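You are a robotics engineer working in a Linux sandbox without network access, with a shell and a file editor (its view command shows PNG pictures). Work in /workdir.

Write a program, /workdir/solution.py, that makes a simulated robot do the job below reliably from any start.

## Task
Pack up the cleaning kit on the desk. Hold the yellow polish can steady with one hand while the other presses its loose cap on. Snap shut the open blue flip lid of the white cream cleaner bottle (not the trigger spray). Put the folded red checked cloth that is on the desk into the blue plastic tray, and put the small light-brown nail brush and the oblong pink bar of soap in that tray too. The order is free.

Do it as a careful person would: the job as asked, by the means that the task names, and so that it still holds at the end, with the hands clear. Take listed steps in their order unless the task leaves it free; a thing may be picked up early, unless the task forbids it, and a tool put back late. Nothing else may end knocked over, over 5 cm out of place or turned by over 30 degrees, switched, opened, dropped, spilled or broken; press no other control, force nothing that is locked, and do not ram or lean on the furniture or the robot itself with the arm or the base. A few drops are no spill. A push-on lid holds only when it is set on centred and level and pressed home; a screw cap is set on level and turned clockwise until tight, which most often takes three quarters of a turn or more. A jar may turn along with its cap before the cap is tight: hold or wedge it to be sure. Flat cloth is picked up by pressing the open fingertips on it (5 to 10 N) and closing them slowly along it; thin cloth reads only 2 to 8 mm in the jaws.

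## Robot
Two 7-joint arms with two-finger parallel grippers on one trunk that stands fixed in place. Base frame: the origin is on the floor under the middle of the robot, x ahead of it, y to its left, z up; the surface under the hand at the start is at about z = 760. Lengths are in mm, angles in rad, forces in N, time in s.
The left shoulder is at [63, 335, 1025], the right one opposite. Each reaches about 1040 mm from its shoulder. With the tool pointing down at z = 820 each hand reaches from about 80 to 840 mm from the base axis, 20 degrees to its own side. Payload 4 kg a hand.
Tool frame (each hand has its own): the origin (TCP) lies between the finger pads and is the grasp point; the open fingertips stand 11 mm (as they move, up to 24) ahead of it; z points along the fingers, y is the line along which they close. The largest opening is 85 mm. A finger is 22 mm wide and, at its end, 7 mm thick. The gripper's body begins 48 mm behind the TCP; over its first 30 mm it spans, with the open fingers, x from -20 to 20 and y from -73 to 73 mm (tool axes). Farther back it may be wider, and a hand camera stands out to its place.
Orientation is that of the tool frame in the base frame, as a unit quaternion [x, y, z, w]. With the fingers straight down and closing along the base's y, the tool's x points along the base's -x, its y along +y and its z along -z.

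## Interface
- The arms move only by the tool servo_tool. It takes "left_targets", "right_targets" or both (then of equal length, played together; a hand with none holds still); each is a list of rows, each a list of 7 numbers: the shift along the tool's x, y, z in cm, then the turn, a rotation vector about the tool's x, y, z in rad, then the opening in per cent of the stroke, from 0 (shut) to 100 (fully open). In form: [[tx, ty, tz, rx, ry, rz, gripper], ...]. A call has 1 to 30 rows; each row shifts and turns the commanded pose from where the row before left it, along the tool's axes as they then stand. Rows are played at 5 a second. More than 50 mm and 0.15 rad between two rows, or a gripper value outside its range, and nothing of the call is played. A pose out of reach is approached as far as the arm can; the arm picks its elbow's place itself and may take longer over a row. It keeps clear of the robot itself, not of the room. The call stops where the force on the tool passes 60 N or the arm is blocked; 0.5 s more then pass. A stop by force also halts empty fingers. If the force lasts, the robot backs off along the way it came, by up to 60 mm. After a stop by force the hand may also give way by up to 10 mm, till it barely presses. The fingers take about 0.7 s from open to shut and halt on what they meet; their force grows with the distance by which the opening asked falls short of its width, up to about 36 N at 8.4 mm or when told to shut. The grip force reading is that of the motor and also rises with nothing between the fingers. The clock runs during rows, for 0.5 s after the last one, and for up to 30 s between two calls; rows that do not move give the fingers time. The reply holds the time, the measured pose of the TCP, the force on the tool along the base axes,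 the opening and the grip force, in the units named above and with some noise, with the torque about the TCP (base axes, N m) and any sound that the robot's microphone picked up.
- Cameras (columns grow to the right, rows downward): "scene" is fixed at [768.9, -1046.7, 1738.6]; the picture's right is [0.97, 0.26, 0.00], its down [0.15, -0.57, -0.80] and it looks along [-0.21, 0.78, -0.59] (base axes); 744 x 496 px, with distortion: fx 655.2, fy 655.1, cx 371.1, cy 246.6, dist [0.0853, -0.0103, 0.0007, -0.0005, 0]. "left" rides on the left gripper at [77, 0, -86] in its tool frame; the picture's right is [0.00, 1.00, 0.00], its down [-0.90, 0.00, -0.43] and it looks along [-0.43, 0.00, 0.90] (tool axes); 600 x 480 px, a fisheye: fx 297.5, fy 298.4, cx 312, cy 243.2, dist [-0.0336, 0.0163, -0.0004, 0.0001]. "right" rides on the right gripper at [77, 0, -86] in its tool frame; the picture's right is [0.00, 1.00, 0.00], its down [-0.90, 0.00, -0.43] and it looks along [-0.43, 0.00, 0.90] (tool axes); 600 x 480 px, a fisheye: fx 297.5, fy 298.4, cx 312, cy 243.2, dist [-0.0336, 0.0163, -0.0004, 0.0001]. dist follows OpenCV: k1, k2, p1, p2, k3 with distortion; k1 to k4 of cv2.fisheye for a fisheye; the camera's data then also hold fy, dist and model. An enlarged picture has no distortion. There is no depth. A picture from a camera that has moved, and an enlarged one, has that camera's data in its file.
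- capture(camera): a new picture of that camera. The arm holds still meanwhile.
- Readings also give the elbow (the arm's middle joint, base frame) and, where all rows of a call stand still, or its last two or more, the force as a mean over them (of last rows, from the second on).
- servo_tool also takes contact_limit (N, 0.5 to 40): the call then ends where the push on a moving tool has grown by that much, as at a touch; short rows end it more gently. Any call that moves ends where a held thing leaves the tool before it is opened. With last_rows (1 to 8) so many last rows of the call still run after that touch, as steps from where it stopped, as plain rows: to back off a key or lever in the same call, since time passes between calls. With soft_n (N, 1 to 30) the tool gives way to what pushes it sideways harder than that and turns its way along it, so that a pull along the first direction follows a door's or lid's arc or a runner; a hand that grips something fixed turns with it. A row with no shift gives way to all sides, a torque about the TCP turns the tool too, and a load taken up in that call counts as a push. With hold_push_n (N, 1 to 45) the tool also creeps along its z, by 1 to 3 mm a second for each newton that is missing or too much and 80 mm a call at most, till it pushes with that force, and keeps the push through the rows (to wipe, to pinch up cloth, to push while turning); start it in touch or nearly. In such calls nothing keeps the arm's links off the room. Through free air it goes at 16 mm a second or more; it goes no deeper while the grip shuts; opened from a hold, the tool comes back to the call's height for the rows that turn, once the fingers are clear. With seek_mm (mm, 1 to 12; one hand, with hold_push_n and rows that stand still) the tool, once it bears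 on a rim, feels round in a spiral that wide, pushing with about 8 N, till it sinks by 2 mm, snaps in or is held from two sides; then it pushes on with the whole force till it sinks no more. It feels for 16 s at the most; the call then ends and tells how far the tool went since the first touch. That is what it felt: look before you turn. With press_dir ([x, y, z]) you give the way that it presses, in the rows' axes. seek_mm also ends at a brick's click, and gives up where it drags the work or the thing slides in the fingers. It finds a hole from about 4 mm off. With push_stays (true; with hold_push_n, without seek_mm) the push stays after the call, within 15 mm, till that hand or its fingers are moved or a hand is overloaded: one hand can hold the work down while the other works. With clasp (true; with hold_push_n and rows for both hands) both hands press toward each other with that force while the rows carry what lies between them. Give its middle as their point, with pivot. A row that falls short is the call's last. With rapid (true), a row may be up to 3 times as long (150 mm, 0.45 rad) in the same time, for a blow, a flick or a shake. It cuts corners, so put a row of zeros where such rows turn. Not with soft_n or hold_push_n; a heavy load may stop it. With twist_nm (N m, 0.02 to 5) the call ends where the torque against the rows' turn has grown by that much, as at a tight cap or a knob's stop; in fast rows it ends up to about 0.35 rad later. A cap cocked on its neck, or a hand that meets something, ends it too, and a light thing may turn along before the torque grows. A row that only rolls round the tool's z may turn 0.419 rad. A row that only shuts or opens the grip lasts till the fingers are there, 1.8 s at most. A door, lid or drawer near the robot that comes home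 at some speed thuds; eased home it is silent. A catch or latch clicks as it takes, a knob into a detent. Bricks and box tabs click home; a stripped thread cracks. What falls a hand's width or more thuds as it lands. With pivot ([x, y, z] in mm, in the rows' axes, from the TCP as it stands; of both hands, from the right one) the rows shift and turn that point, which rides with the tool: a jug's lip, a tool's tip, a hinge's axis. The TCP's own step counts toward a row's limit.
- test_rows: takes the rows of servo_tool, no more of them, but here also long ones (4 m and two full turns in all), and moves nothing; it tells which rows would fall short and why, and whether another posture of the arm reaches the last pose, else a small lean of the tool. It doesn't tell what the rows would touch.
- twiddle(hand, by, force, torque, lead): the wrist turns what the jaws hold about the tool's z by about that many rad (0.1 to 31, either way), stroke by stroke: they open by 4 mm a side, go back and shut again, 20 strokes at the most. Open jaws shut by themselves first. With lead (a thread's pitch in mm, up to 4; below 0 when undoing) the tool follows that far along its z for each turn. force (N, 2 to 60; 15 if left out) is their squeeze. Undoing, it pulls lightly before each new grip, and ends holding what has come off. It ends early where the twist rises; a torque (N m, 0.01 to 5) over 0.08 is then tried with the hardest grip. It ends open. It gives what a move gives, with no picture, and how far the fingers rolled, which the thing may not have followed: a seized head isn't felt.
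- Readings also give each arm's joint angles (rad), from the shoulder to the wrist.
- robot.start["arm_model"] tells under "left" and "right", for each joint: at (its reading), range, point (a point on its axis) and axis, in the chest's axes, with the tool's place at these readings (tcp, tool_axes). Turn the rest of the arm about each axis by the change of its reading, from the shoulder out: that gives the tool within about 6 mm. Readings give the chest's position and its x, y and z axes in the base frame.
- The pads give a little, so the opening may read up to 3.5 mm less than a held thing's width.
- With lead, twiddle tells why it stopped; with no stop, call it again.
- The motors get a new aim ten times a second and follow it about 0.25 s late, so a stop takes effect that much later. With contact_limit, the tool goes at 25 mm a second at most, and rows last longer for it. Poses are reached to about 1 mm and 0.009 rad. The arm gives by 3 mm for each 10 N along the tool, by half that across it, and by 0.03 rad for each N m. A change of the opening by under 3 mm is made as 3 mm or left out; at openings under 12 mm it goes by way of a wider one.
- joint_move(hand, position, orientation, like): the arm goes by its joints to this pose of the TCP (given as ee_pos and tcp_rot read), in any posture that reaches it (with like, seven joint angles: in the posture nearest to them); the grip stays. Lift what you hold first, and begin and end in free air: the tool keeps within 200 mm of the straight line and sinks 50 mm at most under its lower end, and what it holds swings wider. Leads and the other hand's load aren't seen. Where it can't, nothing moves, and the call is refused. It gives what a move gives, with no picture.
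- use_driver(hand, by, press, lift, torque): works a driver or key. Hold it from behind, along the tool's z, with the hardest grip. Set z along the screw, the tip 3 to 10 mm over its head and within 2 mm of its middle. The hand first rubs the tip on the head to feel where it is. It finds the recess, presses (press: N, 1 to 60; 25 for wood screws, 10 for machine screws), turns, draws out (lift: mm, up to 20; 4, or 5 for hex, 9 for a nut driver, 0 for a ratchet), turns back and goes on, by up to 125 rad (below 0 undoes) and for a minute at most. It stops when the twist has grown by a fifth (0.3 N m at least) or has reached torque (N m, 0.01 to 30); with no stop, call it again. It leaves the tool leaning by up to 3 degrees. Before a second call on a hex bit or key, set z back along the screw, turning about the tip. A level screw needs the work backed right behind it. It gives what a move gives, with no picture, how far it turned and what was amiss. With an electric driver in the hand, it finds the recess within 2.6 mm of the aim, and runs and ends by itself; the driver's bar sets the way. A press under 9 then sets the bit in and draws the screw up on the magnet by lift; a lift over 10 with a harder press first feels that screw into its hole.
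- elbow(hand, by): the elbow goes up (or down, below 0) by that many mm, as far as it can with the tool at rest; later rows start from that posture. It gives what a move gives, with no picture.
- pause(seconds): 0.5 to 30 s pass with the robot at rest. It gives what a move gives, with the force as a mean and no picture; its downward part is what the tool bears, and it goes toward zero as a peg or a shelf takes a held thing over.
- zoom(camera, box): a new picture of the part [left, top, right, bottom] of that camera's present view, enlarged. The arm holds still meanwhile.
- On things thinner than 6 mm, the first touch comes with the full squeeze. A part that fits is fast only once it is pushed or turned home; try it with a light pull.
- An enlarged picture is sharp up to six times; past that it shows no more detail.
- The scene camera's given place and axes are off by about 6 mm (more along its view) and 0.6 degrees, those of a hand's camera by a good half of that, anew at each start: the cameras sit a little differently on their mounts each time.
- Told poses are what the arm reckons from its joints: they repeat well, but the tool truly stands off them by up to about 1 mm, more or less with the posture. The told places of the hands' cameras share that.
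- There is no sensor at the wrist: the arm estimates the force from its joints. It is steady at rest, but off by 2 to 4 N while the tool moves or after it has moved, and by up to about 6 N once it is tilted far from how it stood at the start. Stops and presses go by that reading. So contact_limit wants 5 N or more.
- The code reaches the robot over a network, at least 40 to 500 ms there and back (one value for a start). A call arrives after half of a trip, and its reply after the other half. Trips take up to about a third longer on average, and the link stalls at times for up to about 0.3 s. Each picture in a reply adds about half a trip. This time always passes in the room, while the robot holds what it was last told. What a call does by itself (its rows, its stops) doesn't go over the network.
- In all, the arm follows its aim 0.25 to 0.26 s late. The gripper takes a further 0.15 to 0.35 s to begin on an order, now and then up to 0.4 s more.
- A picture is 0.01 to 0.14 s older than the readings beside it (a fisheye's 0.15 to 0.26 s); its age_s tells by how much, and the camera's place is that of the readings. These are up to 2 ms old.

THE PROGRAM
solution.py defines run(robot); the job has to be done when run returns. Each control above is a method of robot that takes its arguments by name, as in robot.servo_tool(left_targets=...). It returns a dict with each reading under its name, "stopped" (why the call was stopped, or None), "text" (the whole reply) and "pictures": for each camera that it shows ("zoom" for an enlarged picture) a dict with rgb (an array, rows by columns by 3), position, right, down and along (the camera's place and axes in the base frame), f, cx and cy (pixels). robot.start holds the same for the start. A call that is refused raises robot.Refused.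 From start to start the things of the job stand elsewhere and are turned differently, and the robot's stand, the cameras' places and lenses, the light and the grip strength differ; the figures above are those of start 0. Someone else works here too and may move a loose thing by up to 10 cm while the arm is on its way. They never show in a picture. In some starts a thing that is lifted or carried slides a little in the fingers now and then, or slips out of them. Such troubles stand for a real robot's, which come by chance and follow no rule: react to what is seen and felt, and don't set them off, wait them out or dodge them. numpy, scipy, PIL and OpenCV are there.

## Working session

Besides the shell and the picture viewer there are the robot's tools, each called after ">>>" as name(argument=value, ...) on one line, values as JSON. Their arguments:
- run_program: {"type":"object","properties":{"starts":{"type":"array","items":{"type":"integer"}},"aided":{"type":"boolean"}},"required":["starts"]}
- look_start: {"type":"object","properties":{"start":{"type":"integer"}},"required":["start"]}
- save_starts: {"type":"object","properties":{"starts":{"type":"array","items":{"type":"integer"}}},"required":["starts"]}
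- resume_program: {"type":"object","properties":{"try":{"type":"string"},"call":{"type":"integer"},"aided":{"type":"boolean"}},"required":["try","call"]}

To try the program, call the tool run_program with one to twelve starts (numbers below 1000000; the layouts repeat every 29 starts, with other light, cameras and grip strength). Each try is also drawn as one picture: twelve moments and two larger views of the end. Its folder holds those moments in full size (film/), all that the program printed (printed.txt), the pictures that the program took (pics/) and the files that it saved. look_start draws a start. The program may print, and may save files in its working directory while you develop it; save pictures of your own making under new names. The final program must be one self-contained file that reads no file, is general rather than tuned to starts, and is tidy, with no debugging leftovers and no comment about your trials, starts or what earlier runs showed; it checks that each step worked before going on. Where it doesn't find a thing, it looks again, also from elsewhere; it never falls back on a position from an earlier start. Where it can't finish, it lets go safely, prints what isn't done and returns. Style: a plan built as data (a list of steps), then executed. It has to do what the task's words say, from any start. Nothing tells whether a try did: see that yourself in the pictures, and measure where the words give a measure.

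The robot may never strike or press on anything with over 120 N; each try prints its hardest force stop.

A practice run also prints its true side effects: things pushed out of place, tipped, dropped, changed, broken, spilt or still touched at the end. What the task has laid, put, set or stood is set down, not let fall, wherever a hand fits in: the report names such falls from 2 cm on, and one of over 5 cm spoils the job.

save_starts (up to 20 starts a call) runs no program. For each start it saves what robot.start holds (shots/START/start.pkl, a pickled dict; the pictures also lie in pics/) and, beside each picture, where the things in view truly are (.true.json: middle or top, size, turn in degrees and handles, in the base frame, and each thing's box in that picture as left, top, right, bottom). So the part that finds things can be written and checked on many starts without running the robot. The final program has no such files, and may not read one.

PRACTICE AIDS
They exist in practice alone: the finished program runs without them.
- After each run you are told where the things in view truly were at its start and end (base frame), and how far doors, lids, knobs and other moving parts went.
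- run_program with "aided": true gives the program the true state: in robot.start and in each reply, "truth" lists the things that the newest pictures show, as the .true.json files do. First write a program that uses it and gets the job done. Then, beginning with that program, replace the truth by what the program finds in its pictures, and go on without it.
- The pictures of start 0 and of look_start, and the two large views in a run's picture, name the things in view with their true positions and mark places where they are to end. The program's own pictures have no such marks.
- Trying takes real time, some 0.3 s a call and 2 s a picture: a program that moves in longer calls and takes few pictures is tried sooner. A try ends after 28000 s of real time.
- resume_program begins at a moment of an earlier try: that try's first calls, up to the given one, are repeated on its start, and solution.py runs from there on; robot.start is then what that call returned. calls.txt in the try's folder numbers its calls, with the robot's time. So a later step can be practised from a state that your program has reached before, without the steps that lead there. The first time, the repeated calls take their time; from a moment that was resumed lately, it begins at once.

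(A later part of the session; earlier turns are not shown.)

>>> run_program(starts=[1,2,3,4,5,6,8,10,12,13], aided=true)

```text
start 1: the program ran to its end; ended at 18 s after 5 calls; force stops 0; side effects: none; picture: runs/007_start1/film.png
truly, at the start (base frame, mm): furniture polish can middle [797.0, 71.0, 857.0], turned -53.0 degrees; cream cleaner flip lid middle [620.0, -280.0, 987.0], turned to 80.0 degrees (shut 0.0, open 150.0); checked cloth middle [518.0, 227.0, 765.0], its own corners [[615.0, 131.0, 761.0], [603.0, 131.0, 768.0], [618.0, 173.0, 766.0], [614.0, 148.0, 764.0]], 25% lying open; blue plastic tray middle [577.0, -97.0, 790.0], turned -97.0 degrees; nail brush middle [783.0, 158.0, 777.0], turned -20.0 degrees; bar of soap middle [792.0, 360.0, 775.0], turned 75.0 degrees
truly, at the end (base frame, mm): furniture polish can middle [797.0, 71.0, 857.0], turned -53.0 degrees; cream cleaner flip lid middle [620.0, -280.0, 987.0], turned to 80.0 degrees (shut 0.0, open 150.0); checked cloth middle [518.0, 227.0, 765.0], its own corners [[615.0, 131.0, 761.0], [603.0, 131.0, 768.0], [618.0, 173.0, 766.0], [614.0, 148.0, 764.0]], 25% lying open; blue plastic tray middle [577.0, -97.0, 790.0], turned -97.0 degrees; nail brush middle [783.0, 158.0, 777.0], turned -20.0 degrees; bar of soap middle [792.0, 360.0, 775.0], turned 75.0 degrees; cream cleaner middle [620.0, -300.0, 863.0], turned 0.0 degrees; spray bottle trigger middle [944.0, 294.0, 985.0], turned to -0.0 degrees (shut 0.0, open 20.0); lid middle [800.0, -140.0, 786.0], turned 0.0 degrees
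truly, parts that move: cream cleaner flip lid turns from 0 (shut) to 150 (open) degrees: 80 at the start, 80 to 80 on the way, 80 at the end; spray bottle trigger turns from 0 (shut) to 20 (open) degrees: -0 at the start, -0 to -0 on the way, -0 at the end
right jmove [ 590 -210 1130] | t 8.8 p [589.8, -210.3, 1130.1] F [-1.3, 1.4, 0.9] w 85.2 0.1 ('J', [0.38, 0.2, 0.14, 1.48, 0.06, 0.98, -0.18]) {}
left jmove [ 600  220 1130] | t 17.5 p [599.6, 219.8, 1129.6] F [0.4, 0.9, -1.4] w 85.2 0.1 ('J', [0.3, 0.22, 0.07, 1.45, 0.06, 0.98, -0.16]) {}

start 2: the program ran to its end; ended at 17 s after 5 calls; force stops 0; side effects: none; picture: runs/007_start2/film.png
truly, at the start (base frame, mm): furniture polish can middle [770.0, 24.0, 857.0], turned -85.0 degrees; cream cleaner flip lid middle [570.0, -230.0, 987.0], turned to 80.0 degrees (shut 0.0, open 150.0); checked cloth middle [468.0, 277.0, 765.0], its own corners [[565.0, 181.0, 761.0], [553.0, 181.0, 768.0], [568.0, 223.0, 766.0], [564.0, 198.0, 764.0]], 25% lying open; blue plastic tray middle [529.0, -35.0, 790.0], turned 94.0 degrees; nail brush middle [691.0, 395.0, 777.0], turned 72.0 degrees; bar of soap middle [812.0, 153.0, 775.0], turned -38.0 degrees; cream cleaner middle [570.0, -250.0, 863.0], turned 0.0 degrees
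truly, at the end (base frame, mm): furniture polish can middle [770.0, 24.0, 857.0], turned -85.0 degrees; cream cleaner flip lid middle [570.0, -230.0, 987.0], turned to 80.0 degrees (shut 0.0, open 150.0); checked cloth middle [468.0, 277.0, 765.0], its own corners [[565.0, 181.0, 761.0], [553.0, 181.0, 768.0], [568.0, 223.0, 766.0], [564.0, 198.0, 764.0]], 25% lying open; blue plastic tray middle [529.0, -35.0, 790.0], turned 94.0 degrees; nail brush middle [691.0, 395.0, 777.0], turned 72.0 degrees; bar of soap middle [812.0, 153.0, 775.0], turned -38.0 degrees; cream cleaner middle [570.0, -250.0, 863.0], turned 0.0 degrees; spray bottle trigger middle [894.0, 344.0, 985.0], turned to -0.0 degrees (shut 0.0, open 20.0); lid middle [750.0, -90.0, 786.0], turned 0.0 degrees
truly, parts that move: cream cleaner flip lid turns from 0 (shut) to 150 (open) degrees: 80 at the start, 80 to 80 on the way, 80 at the end; spray bottle trigger turns from 0 (shut) to 20 (open) degrees: -0 at the start, -0 to -0 on the way, -0 at the end
right jmove [ 590 -210 1130] | t 8.6 p [589.9, -210.4, 1129.8] F [0.1, 1.4, 0.2] w 85.1 0.1 ('J', [0.34, 0.21, 0.09, 1.47, 0.08, 0.98, -0.19]) {}
left jmove [ 600  220 1130] | t 17.0 p [600.2, 220.0, 1129.8] F [-1.3, -0.9, -1.8] w 85.1 0.0 ('J', [0.27, 0.22, 0.04, 1.45, 0.07, 0.98, -0.17]) {}

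start 3: the program ran to its end; ended at 19 s after 5 calls; force stops 0; side effects: none; picture: runs/007_start3/film.png
truly, at the start (base frame, mm): furniture polish can middle [834.0, -109.0, 857.0], turned -45.0 degrees; cream cleaner flip lid middle [570.0, -330.0, 987.0], turned to 80.0 degrees (shut 0.0, open 150.0); checked cloth middle [468.0, 177.0, 765.0], its own corners [[565.0, 81.0, 761.0], [553.0, 81.0, 768.0], [568.0, 123.0, 766.0], [564.0, 98.0, 764.0]], 25% lying open; blue plastic tray middle [472.0, -110.0, 790.0], turned 178.0 degrees; nail brush middle [727.0, 93.0, 777.0], turned -64.0 degrees; bar of soap middle [839.0, 127.0, 775.0], turned 17.0 degrees; cream cleaner middle [570.0, -350.0, 863.0], turned 0.0 degrees
truly, at the end (base frame, mm): furniture polish can middle [834.0, -109.0, 857.0], turned -45.0 degrees; cream cleaner flip lid middle [570.0, -330.0, 987.0], turned to 80.0 degrees (shut 0.0, open 150.0); checked cloth middle [468.0, 177.0, 765.0], its own corners [[565.0, 81.0, 761.0], [553.0, 81.0, 768.0], [568.0, 123.0, 766.0], [564.0, 98.0, 764.0]], 25% lying open; blue plastic tray middle [472.0, -110.0, 790.0], turned 178.0 degrees; nail brush middle [727.0, 93.0, 777.0], turned -64.0 degrees; bar of soap middle [839.0, 127.0, 775.0], turned 17.0 degrees; cream cleaner middle [570.0, -350.0, 863.0], turned 0.0 degrees; spray bottle trigger middle [894.0, 244.0, 985.0], turned to -0.0 degrees (shut 0.0, open 20.0); lid middle [750.0, -190.0, 786.0], turned 0.0 degrees; spray bottle middle [930.0, 250.0, 895.0], turned 10.0 degrees
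truly, parts that move: cream cleaner flip lid turns from 0 (shut) to 150 (open) degrees: 80 at the start, 80 to 80 on the way, 80 at the end; spray bottle trigger turns from 0 (shut) to 20 (open) degrees: -0 at the start, -0 to -0 on the way, -0 at the end
right jmove [ 590 -210 1130] | t 9.0 p [590.1, -210.5, 1130.2] F [-0.7, 0.7, -1.0] w 85.1 0.0 ('J', [0.34, 0.2, 0.1, 1.48, 0.07, 0.98, -0.19]) {}
left jmove [ 600  220 1130] | t 17.7 p [599.9, 219.8, 1130.4] F [-0.1, -0.2, -0.9] w 85.1 0.0 ('J', [0.29, 0.23, 0.07, 1.44, 0.06, 1.0, -0.16]) {}

start 4: the program ran to its end; ended at 16 s after 5 calls; force stops 0; side effects: none; picture: runs/007_start4/film.png
truly, at the start (base frame, mm): furniture polish can middle [798.0, 111.0, 857.0], turned -116.0 degrees; cream cleaner flip lid middle [570.0, -280.0, 987.0], turned to 80.0 degrees (shut 0.0, open 150.0); checked cloth middle [468.0, 227.0, 765.0], its own corners [[565.0, 131.0, 761.0], [553.0, 131.0, 768.0], [568.0, 173.0, 766.0], [564.0, 148.0, 764.0]], 25% lying open; blue plastic tray middle [483.0, -66.0, 790.0], turned 168.0 degrees; nail brush middle [722.0, 5.0, 777.0], turned -56.0 degrees; bar of soap middle [769.0, 200.0, 775.0], turned -178.0 degrees; cream cleaner middle [570.0, -300.0, 863.0], turned 0.0 degrees
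truly, at the end (base frame, mm): furniture polish can middle [798.0, 111.0, 857.0], turned -116.0 degrees; cream cleaner flip lid middle [570.0, -280.0, 987.0], turned to 80.0 degrees (shut 0.0, open 150.0); checked cloth middle [468.0, 227.0, 765.0], its own corners [[565.0, 131.0, 761.0], [553.0, 131.0, 768.0], [568.0, 173.0, 766.0], [564.0, 148.0, 764.0]], 25% lying open; blue plastic tray middle [483.0, -66.0, 790.0], turned 168.0 degrees; nail brush middle [722.0, 5.0, 777.0], turned -56.0 degrees; bar of soap middle [769.0, 200.0, 775.0], turned -178.0 degrees; cream cleaner middle [570.0, -300.0, 863.0], turned 0.0 degrees; spray bottle trigger middle [894.0, 294.0, 985.0], turned to -0.0 degrees (shut 0.0, open 20.0); lid middle [750.0, -140.0, 786.0], turned 0.0 degrees; spray bottle middle [930.0, 300.0, 895.0], turned 10.0 degrees
truly, parts that move: cream cleaner flip lid turns from 0 (shut) to 150 (open) degrees: 80 at the start, 80 to 80 on the way, 80 at the end; spray bottle trigger turns from 0 (shut) to 20 (open) degrees: -0 at the start, -0 to -0 on the way, -0 at the end
right jmove [ 590 -210 1130] | t 8.5 p [589.7, -209.5, 1130.1] F [-2.4, -2.1, 1.9] w 85.2 0.1 ('J', [0.35, 0.21, 0.1, 1.47, 0.08, 0.99, -0.2]) {}
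left jmove [ 600  220 1130] | t 15.7 p [599.6, 220.1, 1129.9] F [0.7, 1.3, -2.5] w 85.2 0.0 ('J', [0.28, 0.22, 0.05, 1.45, 0.06, 0.99, -0.17]) {}

start 5: the program ran to its end; ended at 18 s after 5 calls; force stops 0; side effects: none; picture: runs/007_start5/film.png
truly, at the start (base frame, mm): furniture polish can middle [924.0, 212.0, 857.0], turned 145.0 degrees; cream cleaner flip lid middle [670.0, -230.0, 987.0], turned to 80.0 degrees (shut 0.0, open 150.0); checked cloth middle [568.0, 277.0, 765.0], its own corners [[665.0, 181.0, 761.0], [653.0, 181.0, 768.0], [668.0, 223.0, 766.0], [664.0, 198.0, 764.0]], 25% lying open; blue plastic tray middle [567.0, -35.0, 790.0], turned 96.0 degrees; nail brush middle [788.0, 29.0, 777.0], turned 76.0 degrees; bar of soap middle [843.0, 371.0, 775.0], turned 13.0 degrees
truly, at the end (base frame, mm): furniture polish can middle [924.0, 212.0, 857.0], turned 145.0 degrees; cream cleaner flip lid middle [670.0, -230.0, 987.0], turned to 80.0 degrees (shut 0.0, open 150.0); checked cloth middle [568.0, 277.0, 765.0], its own corners [[665.0, 181.0, 761.0], [653.0, 181.0, 768.0], [668.0, 223.0, 766.0], [664.0, 198.0, 764.0]], 25% lying open; blue plastic tray middle [567.0, -35.0, 790.0], turned 96.0 degrees; nail brush middle [788.0, 29.0, 777.0], turned 76.0 degrees; bar of soap middle [843.0, 371.0, 775.0], turned 13.0 degrees; cream cleaner middle [670.0, -250.0, 863.0], turned 0.0 degrees; spray bottle trigger middle [994.0, 344.0, 985.0], turned to -0.0 degrees (shut 0.0, open 20.0); lid middle [850.0, -90.0, 786.0], turned 0.0 degrees
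truly, parts that move: cream cleaner flip lid turns from 0 (shut) to 150 (open) degrees: 80 at the start, 80 to 80 on the way, 80 at the end; spray bottle trigger turns from 0 (shut) to 20 (open) degrees: -0 at the start, -0 to -0 on the way, -0 at the end
right jmove [ 590 -210 1130] | t 8.7 p [589.8, -210.1, 1130.4] F [1.1, 1.5, 1.2] w 85.1 0.1 ('J', [0.39, 0.21, 0.15, 1.47, 0.06, 0.98, -0.18]) {}
left jmove [ 600  220 1130] | t 17.4 p [600.3, 220.1, 1129.7] F [-2.1, -1.4, -0.1] w 85.1 0.0 ('J', [0.28, 0.22, 0.05, 1.45, 0.07, 0.98, -0.17]) {}

start 6: the program ran to its end; ended at 19 s after 5 calls; force stops 0; side effects: none; picture: runs/007_start6/film.png
truly, at the start (base frame, mm): furniture polish can middle [690.0, 168.0, 857.0], turned 40.0 degrees; cream cleaner flip lid middle [620.0, -280.0, 987.0], turned to 80.0 degrees (shut 0.0, open 150.0); checked cloth middle [518.0, 227.0, 765.0], its own corners [[615.0, 131.0, 761.0], [603.0, 131.0, 768.0], [618.0, 173.0, 766.0], [614.0, 148.0, 764.0]], 25% lying open; blue plastic tray middle [487.0, -38.0, 790.0], turned -2.0 degrees; nail brush middle [847.0, 98.0, 777.0], turned -38.0 degrees; bar of soap middle [709.0, 49.0, 775.0], turned -22.0 degrees
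truly, at the end (base frame, mm): furniture polish can middle [690.0, 168.0, 857.0], turned 40.0 degrees; cream cleaner flip lid middle [620.0, -280.0, 987.0], turned to 80.0 degrees (shut 0.0, open 150.0); checked cloth middle [518.0, 227.0, 765.0], its own corners [[615.0, 131.0, 761.0], [603.0, 131.0, 768.0], [618.0, 173.0, 766.0], [614.0, 148.0, 764.0]], 25% lying open; blue plastic tray middle [487.0, -38.0, 790.0], turned -2.0 degrees; nail brush middle [847.0, 98.0, 777.0], turned -38.0 degrees; bar of soap middle [709.0, 49.0, 775.0], turned -22.0 degrees; cream cleaner middle [620.0, -300.0, 863.0], turned 0.0 degrees; spray bottle trigger middle [944.0, 294.0, 985.0], turned to -0.0 degrees (shut 0.0, open 20.0); lid middle [800.0, -140.0, 786.0], turned 0.0 degrees
truly, parts that move: cream cleaner flip lid turns from 0 (shut) to 150 (open) degrees: 80 at the start, 80 to 80 on the way, 80 at the end; spray bottle trigger turns from 0 (shut) to 20 (open) degrees: -0 at the start, -0 to -0 on the way, -0 at the end
right jmove [ 590 -210 1130] | t 9.0 p [589.4, -209.5, 1129.8] F [-0.5, 0.3, -0.8] w 85.1 0.0 ('J', [0.39, 0.21, 0.15, 1.47, 0.05, 0.98, -0.18]) {}
left jmove [ 600  220 1130] | t 17.8 p [600.4, 219.8, 1130.2] F [2.2, -1.2, -0.6] w 85.1 0.1 ('J', [0.26, 0.22, 0.03, 1.45, 0.08, 0.99, -0.17]) {}

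start 8: the program ran to its end; ended at 18 s after 5 calls; force stops 0; side effects: none; picture: runs/007_start8/film.png
truly, at the start (base frame, mm): furniture polish can middle [732.0, -226.0, 857.0], turned -81.0 degrees; cream cleaner flip lid middle [570.0, -280.0, 987.0], turned to 80.0 degrees (shut 0.0, open 150.0); checked cloth middle [468.0, 227.0, 765.0], its own corners [[565.0, 131.0, 761.0], [553.0, 131.0, 768.0], [568.0, 173.0, 766.0], [564.0, 148.0, 764.0]], 25% lying open; blue plastic tray middle [503.0, -97.0, 790.0], turned -7.0 degrees; nail brush middle [756.0, 148.0, 777.0], turned 93.0 degrees; bar of soap middle [782.0, 266.0, 775.0], turned 15.0 degrees; cream cleaner middle [570.0, -300.0, 863.0], turned 0.0 degrees
truly, at the end (base frame, mm): furniture polish can middle [732.0, -226.0, 857.0], turned -81.0 degrees; cream cleaner flip lid middle [570.0, -280.0, 987.0], turned to 80.0 degrees (shut 0.0, open 150.0); checked cloth middle [468.0, 227.0, 765.0], its own corners [[565.0, 131.0, 761.0], [553.0, 131.0, 768.0], [568.0, 173.0, 766.0], [564.0, 148.0, 764.0]], 25% lying open; blue plastic tray middle [503.0, -97.0, 790.0], turned -7.0 degrees; nail brush middle [756.0, 148.0, 777.0], turned 93.0 degrees; bar of soap middle [782.0, 266.0, 775.0], turned 15.0 degrees; cream cleaner middle [570.0, -300.0, 863.0], turned 0.0 degrees; spray bottle trigger middle [894.0, 294.0, 985.0], turned to -0.0 degrees (shut 0.0, open 20.0); lid middle [750.0, -140.0, 786.0], turned 0.0 degrees; spray bottle middle [930.0, 300.0, 895.0], turned 10.0 degrees
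truly, parts that move: cream cleaner flip lid turns from 0 (shut) to 150 (open) degrees: 80 at the start, 80 to 80 on the way, 80 at the end; spray bottle trigger turns from 0 (shut) to 20 (open) degrees: -0 at the start, -0 to -0 on the way, -0 at the end
right jmove [ 590 -210 1130] | t 8.6 p [589.7, -209.4, 1130.2] F [1.5, 0.4, 0.1] w 85.1 0.1 ('J', [0.34, 0.21, 0.09, 1.46, 0.08, 0.99, -0.2]) {}
left jmove [ 600  220 1130] | t 17.1 p [600.3, 220.1, 1130.0] F [1.9, 1.4, 0.1] w 85.1 0.1 ('J', [0.31, 0.22, 0.09, 1.45, 0.05, 0.98, -0.16]) {}

start 10: the program ran to its end; ended at 17 s after 5 calls; force stops 0; side effects: none; picture: runs/007_start10/film.png
truly, at the start (base frame, mm): furniture polish can middle [905.0, -141.0, 857.0], turned 130.0 degrees; cream cleaner flip lid middle [620.0, -330.0, 987.0], turned to 80.0 degrees (shut 0.0, open 150.0); checked cloth middle [518.0, 177.0, 765.0], its own corners [[615.0, 81.0, 761.0], [603.0, 81.0, 768.0], [618.0, 123.0, 766.0], [614.0, 98.0, 764.0]], 25% lying open; blue plastic tray middle [414.0, -204.0, 790.0], turned -178.0 degrees; nail brush middle [873.0, 264.0, 777.0], turned -96.0 degrees; bar of soap middle [720.0, 276.0, 775.0], turned -55.0 degrees; cream cleaner middle [620.0, -350.0, 863.0], turned 0.0 degrees
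truly, at the end (base frame, mm): furniture polish can middle [905.0, -141.0, 857.0], turned 130.0 degrees; cream cleaner flip lid middle [620.0, -330.0, 987.0], turned to 80.0 degrees (shut 0.0, open 150.0); checked cloth middle [518.0, 177.0, 765.0], its own corners [[615.0, 81.0, 761.0], [603.0, 81.0, 768.0], [618.0, 123.0, 766.0], [614.0, 98.0, 764.0]], 25% lying open; blue plastic tray middle [414.0, -204.0, 790.0], turned -178.0 degrees; nail brush middle [873.0, 264.0, 777.0], turned -96.0 degrees; bar of soap middle [720.0, 276.0, 775.0], turned -55.0 degrees; cream cleaner middle [620.0, -350.0, 863.0], turned 0.0 degrees; spray bottle trigger middle [944.0, 244.0, 985.0], turned to -0.0 degrees (shut 0.0, open 20.0); lid middle [800.0, -190.0, 786.0], turned 0.0 degrees
truly, parts that move: cream cleaner flip lid turns from 0 (shut) to 150 (open) degrees: 80 at the start, 80 to 80 on the way, 80 at the end; spray bottle trigger turns from 0 (shut) to 20 (open) degrees: -0 at the start, -0 to -0 on the way, -0 at the end
right jmove [ 590 -210 1130] | t 8.3 p [590.2, -210.4, 1129.9] F [-1.2, -0.3, 0.0] w 85.2 0.0 ('J', [0.33, 0.21, 0.09, 1.47, 0.07, 0.98, -0.19]) {}
left jmove [ 600  220 1130] | t 16.8 p [599.8, 220.0, 1130.0] F [-1.9, -0.4, -2.1] w 85.2 0.0 ('J', [0.27, 0.22, 0.04, 1.45, 0.07, 0.98, -0.17]) {}

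start 12: the program ran to its end; ended at 18 s after 5 calls; force stops 0; side effects: none; picture: runs/007_start12/film.png
truly, at the start (base frame, mm): furniture polish can middle [710.0, 241.0, 857.0], turned 176.0 degrees; cream cleaner flip lid middle [570.0, -230.0, 987.0], turned to 80.0 degrees (shut 0.0, open 150.0); checked cloth middle [468.0, 277.0, 765.0], its own corners [[565.0, 181.0, 761.0], [553.0, 181.0, 768.0], [568.0, 223.0, 766.0], [564.0, 198.0, 764.0]], 25% lying open; blue plastic tray middle [431.0, -13.0, 790.0], turned -63.0 degrees; nail brush middle [804.0, 339.0, 777.0], turned -65.0 degrees; bar of soap middle [736.0, 140.0, 775.0], turned -6.0 degrees; cream cleaner middle [570.0, -250.0, 863.0], turned 0.0 degrees
truly, at the end (base frame, mm): furniture polish can middle [710.0, 241.0, 857.0], turned 176.0 degrees; cream cleaner flip lid middle [570.0, -230.0, 987.0], turned to 80.0 degrees (shut 0.0, open 150.0); checked cloth middle [468.0, 277.0, 765.0], its own corners [[565.0, 181.0, 761.0], [553.0, 181.0, 768.0], [568.0, 223.0, 766.0], [564.0, 198.0, 764.0]], 25% lying open; blue plastic tray middle [431.0, -13.0, 790.0], turned -63.0 degrees; nail brush middle [804.0, 339.0, 777.0], turned -65.0 degrees; bar of soap middle [736.0, 140.0, 775.0], turned -6.0 degrees; cream cleaner middle [570.0, -250.0, 863.0], turned 0.0 degrees; spray bottle trigger middle [894.0, 344.0, 985.0], turned to -0.0 degrees (shut 0.0, open 20.0); lid middle [750.0, -90.0, 786.0], turned 0.0 degrees
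truly, parts that move: cream cleaner flip lid turns from 0 (shut) to 150 (open) degrees: 80 at the start, 80 to 80 on the way, 80 at the end; spray bottle trigger turns from 0 (shut) to 20 (open) degrees: -0 at the start, -0 to -0 on the way, -0 at the end
right jmove [ 590 -210 1130] | t 8.7 p [589.8, -210.0, 1129.7] F [0.3, -1.1, -0.2] w 85.2 0.0 ('J', [0.36, 0.21, 0.12, 1.48, 0.06, 0.98, -0.18]) {}
left jmove [ 600  220 1130] | t 17.1 p [600.1, 220.0, 1130.4] F [-3.1, -1.4, -0.8] w 85.2 0.0 ('J', [0.24, 0.23, 0.0, 1.44, 0.09, 0.99, -0.19]) {}

start 13: the program ran to its end; ended at 19 s after 5 calls; force stops 0; side effects: none; picture: runs/007_start13/film.png
truly, at the start (base frame, mm): furniture polish can middle [737.0, 276.0, 857.0], turned -100.0 degrees; cream cleaner flip lid middle [620.0, -230.0, 987.0], turned to 80.0 degrees (shut 0.0, open 150.0); checked cloth middle [518.0, 277.0, 765.0], its own corners [[615.0, 181.0, 761.0], [603.0, 181.0, 768.0], [618.0, 223.0, 766.0], [614.0, 198.0, 764.0]], 25% lying open; blue plastic tray middle [417.0, 7.0, 790.0], turned -2.0 degrees; nail brush middle [849.0, -9.0, 777.0], turned -166.0 degrees; bar of soap middle [891.0, 214.0, 775.0], turned 22.0 degrees; cream cleaner middle [620.0, -250.0, 863.0], turned 0.0 degrees
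truly, at the end (base frame, mm): furniture polish can middle [737.0, 276.0, 857.0], turned -100.0 degrees; cream cleaner flip lid middle [620.0, -230.0, 987.0], turned to 80.0 degrees (shut 0.0, open 150.0); checked cloth middle [518.0, 277.0, 765.0], its own corners [[615.0, 181.0, 761.0], [603.0, 181.0, 768.0], [618.0, 223.0, 766.0], [614.0, 198.0, 764.0]], 25% lying open; blue plastic tray middle [417.0, 7.0, 790.0], turned -2.0 degrees; nail brush middle [849.0, -9.0, 777.0], turned -166.0 degrees; bar of soap middle [891.0, 214.0, 775.0], turned 22.0 degrees; cream cleaner middle [620.0, -250.0, 863.0], turned 0.0 degrees; spray bottle trigger middle [944.0, 344.0, 985.0], turned to -0.0 degrees (shut 0.0, open 20.0); lid middle [800.0, -90.0, 786.0], turned 0.0 degrees
truly, parts that move: cream cleaner flip lid turns from 0 (shut) to 150 (open) degrees: 80 at the start, 80 to 80 on the way, 80 at the end; spray bottle trigger turns from 0 (shut) to 20 (open) degrees: -0 at the start, -0 to -0 on the way, -0 at the end
right jmove [ 590 -210 1130] | t 8.9 p [589.7, -210.4, 1129.9] F [0.4, -0.1, 1.4] w 85.3 0.0 ('J', [0.32, 0.21, 0.06, 1.47, 0.08, 0.98, -0.2]) {}
left jmove [ 600  220 1130] | t 16.3 p [600.1, 219.7, 1130.0] F [0.4, 1.3, 0.0] w 85.3 0.1 ('J', [0.25, 0.23, 0.02, 1.44, 0.08, 0.99, -0.17]) {}
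```

```bash
cd /workdir && ls && cat dev/p1_base.py
```

```text
dev
mont.py
pics
runs
shots
solution.py
start0
tab.py
view
"""Pack up the cleaning kit: shut the flip lid, fill the tray and cap the polish can.

Things are found by laying their outlines over colour maps of the pictures.  Hand poses are
picked from many candidates by reach and by clearance, and every step is checked by touch,
sound or sight before the next begins.  Lengths are in mm, angles in rad, forces in N.
"""
import itertools
import math
from dataclasses import dataclass, field, replace

import cv2
import numpy as np
from scipy import ndimage
from scipy.spatial.transform import Rotation

DESK = 760.0
UP = np.array([0.0, 0.0, 1.0])
rad = np.radians


class Trouble(Exception):
    """A step did not go as it should; it is begun again from a fresh look."""


# --------------------------------------------------------------------------- geometry

def unit(v):
    return v / np.linalg.norm(v, axis=-1, keepdims=True)


def spin(axis, angle):
    """Rotation matrices about a coordinate axis (0, 1 or 2), one for each angle."""
    angle = np.asarray(angle, float)
    i, j = (axis + 1) % 3, (axis + 2) % 3
    m = np.zeros(angle.shape + (3, 3))
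    m[..., axis, axis] = 1
    m[..., i, i] = m[..., j, j] = np.cos(angle)
    m[..., j, i], m[..., i, j] = np.sin(angle), -np.sin(angle)
    return m


def facing(heading, pitch, bank=0.0):
    """Tool axes with the camera toward heading and the fingers swung that way from straight
    down by pitch; bank tips the line along which they close."""
    return spin(2, heading) @ spin(0, bank) @ spin(1, -np.asarray(pitch)) @ np.diag([1.0, -1.0, -1.0])


def grid(*axes):
    """Every combination of the axes' values, as one flat array for each axis."""
    return [a.ravel() for a in np.meshgrid(*axes, indexing="ij")]


def wrapped(angle, period=2 * math.pi):
    return (angle + period / 2) % period - period / 2


@dataclass
class Pose:
    """One pose of a tool, or an array of them."""
    p: np.ndarray
    R: np.ndarray

    def __getitem__(self, index):
        return Pose(self.p[index], self.R[index])

    def shifted(self, by):
        return Pose(self.p + by, self.R)

    def raised(self, mm):
        return self.shifted(mm * UP)

    def backed(self, mm):
        return self.shifted(-mm * self.R[..., 2])

    def carry(self, points):
        """Points given in the tool's axes, in the base frame."""
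        return self.p[..., None, :] + points @ np.swapaxes(self.R, -1, -2)

    def gap(self, other):
        """The distance and the angle to another pose."""
        return np.linalg.norm(other.p - self.p), Rotation.from_matrix(self.R.T @ other.R).magnitude()

    def toward(self, other, shares):
        """The poses that lie these shares of the way to another."""
        shares = np.asarray(shares, float)[:, None]
        turn = Rotation.from_matrix(self.R.T @ other.R).as_rotvec()
        return Pose(self.p + shares * (other.p - self.p), self.R @ Rotation.from_rotvec(shares * turn).as_matrix())


def joined(poses):
    return Pose(np.concatenate([q.p for q in poses]), np.concatenate([q.R for q in poses]))


# --------------------------------------------------------------------------- the things

SIZES = {"tray": (303, 255, 60), "cloth": (190, 190, 30), "soap": (87, 57, 30), "brush": (95, 36, 34),
         "can": (57, 57, 195), "cap": (57, 57, 52), "bottle": (46, 80, 205)}
CORNERS = {"tray": 24, "cloth": 10, "soap": 23, "brush": 10, "can": 28.5, "cap": 28.5, "bottle": 18}
TRAY_FLOOR = np.array([128.0, 104.0])   # half sizes of its flat inside
CAP_SEAT = 164.0                        # height of the seated cap's rim over the can's foot
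HINGE = np.array([20.0, 0.0, 207.0])    # of the flip lid, in the bottle's axes
LID_TOP = 8.0                           # the lid's outer face stands this far off the hinge


@dataclass
class Thing:
    kind: str
    foot: np.ndarray                    # middle of its underside
    yaw: float = 0.0                    # of its length; of the bottle, toward the hinge
    lid: float = 0.0                    # how far the bottle's lid stands open
    lean: np.ndarray = field(default_factory=lambda: np.zeros(2))
    outline: np.ndarray = None          # of the cloth, seen from above

    @property
    def axes(self):
        return spin(0, self.lean[0]) @ spin(1, self.lean[1]) @ spin(2, self.yaw)

    def local(self, points):
        return (points - self.foot) @ self.axes

    def placed(self, points):
        return self.foot + points @ self.axes.T


def ring(length, width, corner, z):
    """Points round a level rectangle with rounded corners."""
    a = rad(np.arange(4.5, 360, 9))
    way = np.column_stack([np.cos(a), np.sin(a)])
    xy = np.sign(way) * (np.array([length, width]) / 2 - corner) + corner * way
    return np.column_stack([xy, np.full(len(a), z)])


def body(kind, *levels):
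    """Points of a convex solid: the kind's ground plan, drawn in by some mm at each height."""
    length, width, _ = SIZES[kind]
    return np.vstack([ring(length - 2 * d, width - 2 * d, max(CORNERS[kind] - d, 1), z) for z, d in levels])


def disc(radius, low, high):
    return np.vstack([ring(2 * radius, 2 * radius, radius, z) for z in (low, high)])


SHAPES = {"tray": body("tray", (60, 0), (54, 0), (0, 22)),
          "hollow": body("tray", (60, 28), (5, 32)),
          "soap": body("soap", (0, 10), (5, 2.5), (15, 0), (25, 2.5), (30, 10)),
          "brush": body("brush", (14, 0), (30, 0), (34, 3)),
          "cap": body("cap", (0, 0), (49, 0.5), (52, 3)),
          "foot band": disc(28.5, 7, 24), "panel": disc(28.5, 24, 146), "top band": disc(28.5, 146, 161),
          "dome": body("can", (161, 0), (172, 3.5), (184, 13), (195, 21)),
          "can": body("can", (0, 0), (165, 0), (195, 20)),
          "bottle": body("bottle", (0, 0), (165, 0), (190, 12)),
          "neck": disc(19.3, 190, 205),
          "lid": disc(19.3, -2, LID_TOP) - [20, 0, 0]}
PLAIN, MIXED, BLANK = (1, 0), (0, 1), (0, 0)   # all in the thing's colour; white as well; not looked at
PAINT = {"tray": (("tray", PLAIN), ("hollow", BLANK)),
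         "can": (("foot band", PLAIN), ("panel", MIXED), ("top band", PLAIN), ("dome", BLANK))}


def coloured_parts(thing):
    """The convex parts that show the thing's colour, in the order in which they cover each other."""
    if thing.kind == "bottle":
        parts = [(SHAPES["neck"], PLAIN), (HINGE + SHAPES["lid"] @ spin(1, thing.lid).T, PLAIN)]
    else:
        parts = [(SHAPES[name], paint) for name, paint in PAINT.get(thing.kind, [(thing.kind, PLAIN)])]
    return [(thing.placed(points), paint) for points, paint in parts]


def plan_distance(local, half, corner):
    """Signed distance from a rectangle with rounded corners."""
    d = np.abs(local[..., :2]) - (np.asarray(half) - corner)
    return np.linalg.norm(np.maximum(d, 0), axis=-1) + np.minimum(d.max(axis=-1), 0) - corner


def column_distance(beside, above):
    """Signed distance from an upright column, given those from its side and from its top."""
    return np.hypot(np.maximum(beside, 0), np.maximum(above, 0)) + np.minimum(np.maximum(beside, above), 0)


def distance(thing, points):
    """Signed distance of points from a thing."""
    local = thing.local(points)
    z = local[..., 2]
    length, width, height = SIZES[thing.kind]
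    beside = plan_distance(local, (length / 2, width / 2), CORNERS[thing.kind])
    if thing.kind == "tray":
        inside = plan_distance(local, TRAY_FLOOR, 12) - np.clip(z, 0, height) / 6
        return column_distance(np.maximum(beside, -inside), z - height)
    if thing.kind == "bottle":
        lid = column_distance(plan_distance(local - [15, 0, 0], (36, 22), 15), z - 250)
        return np.minimum(column_distance(beside, z - 195), lid)
    if thing.kind == "can":
        return np.minimum(column_distance(beside, z - 175), column_distance(beside + 13, z - height))
    return column_distance(beside, z - height)
```

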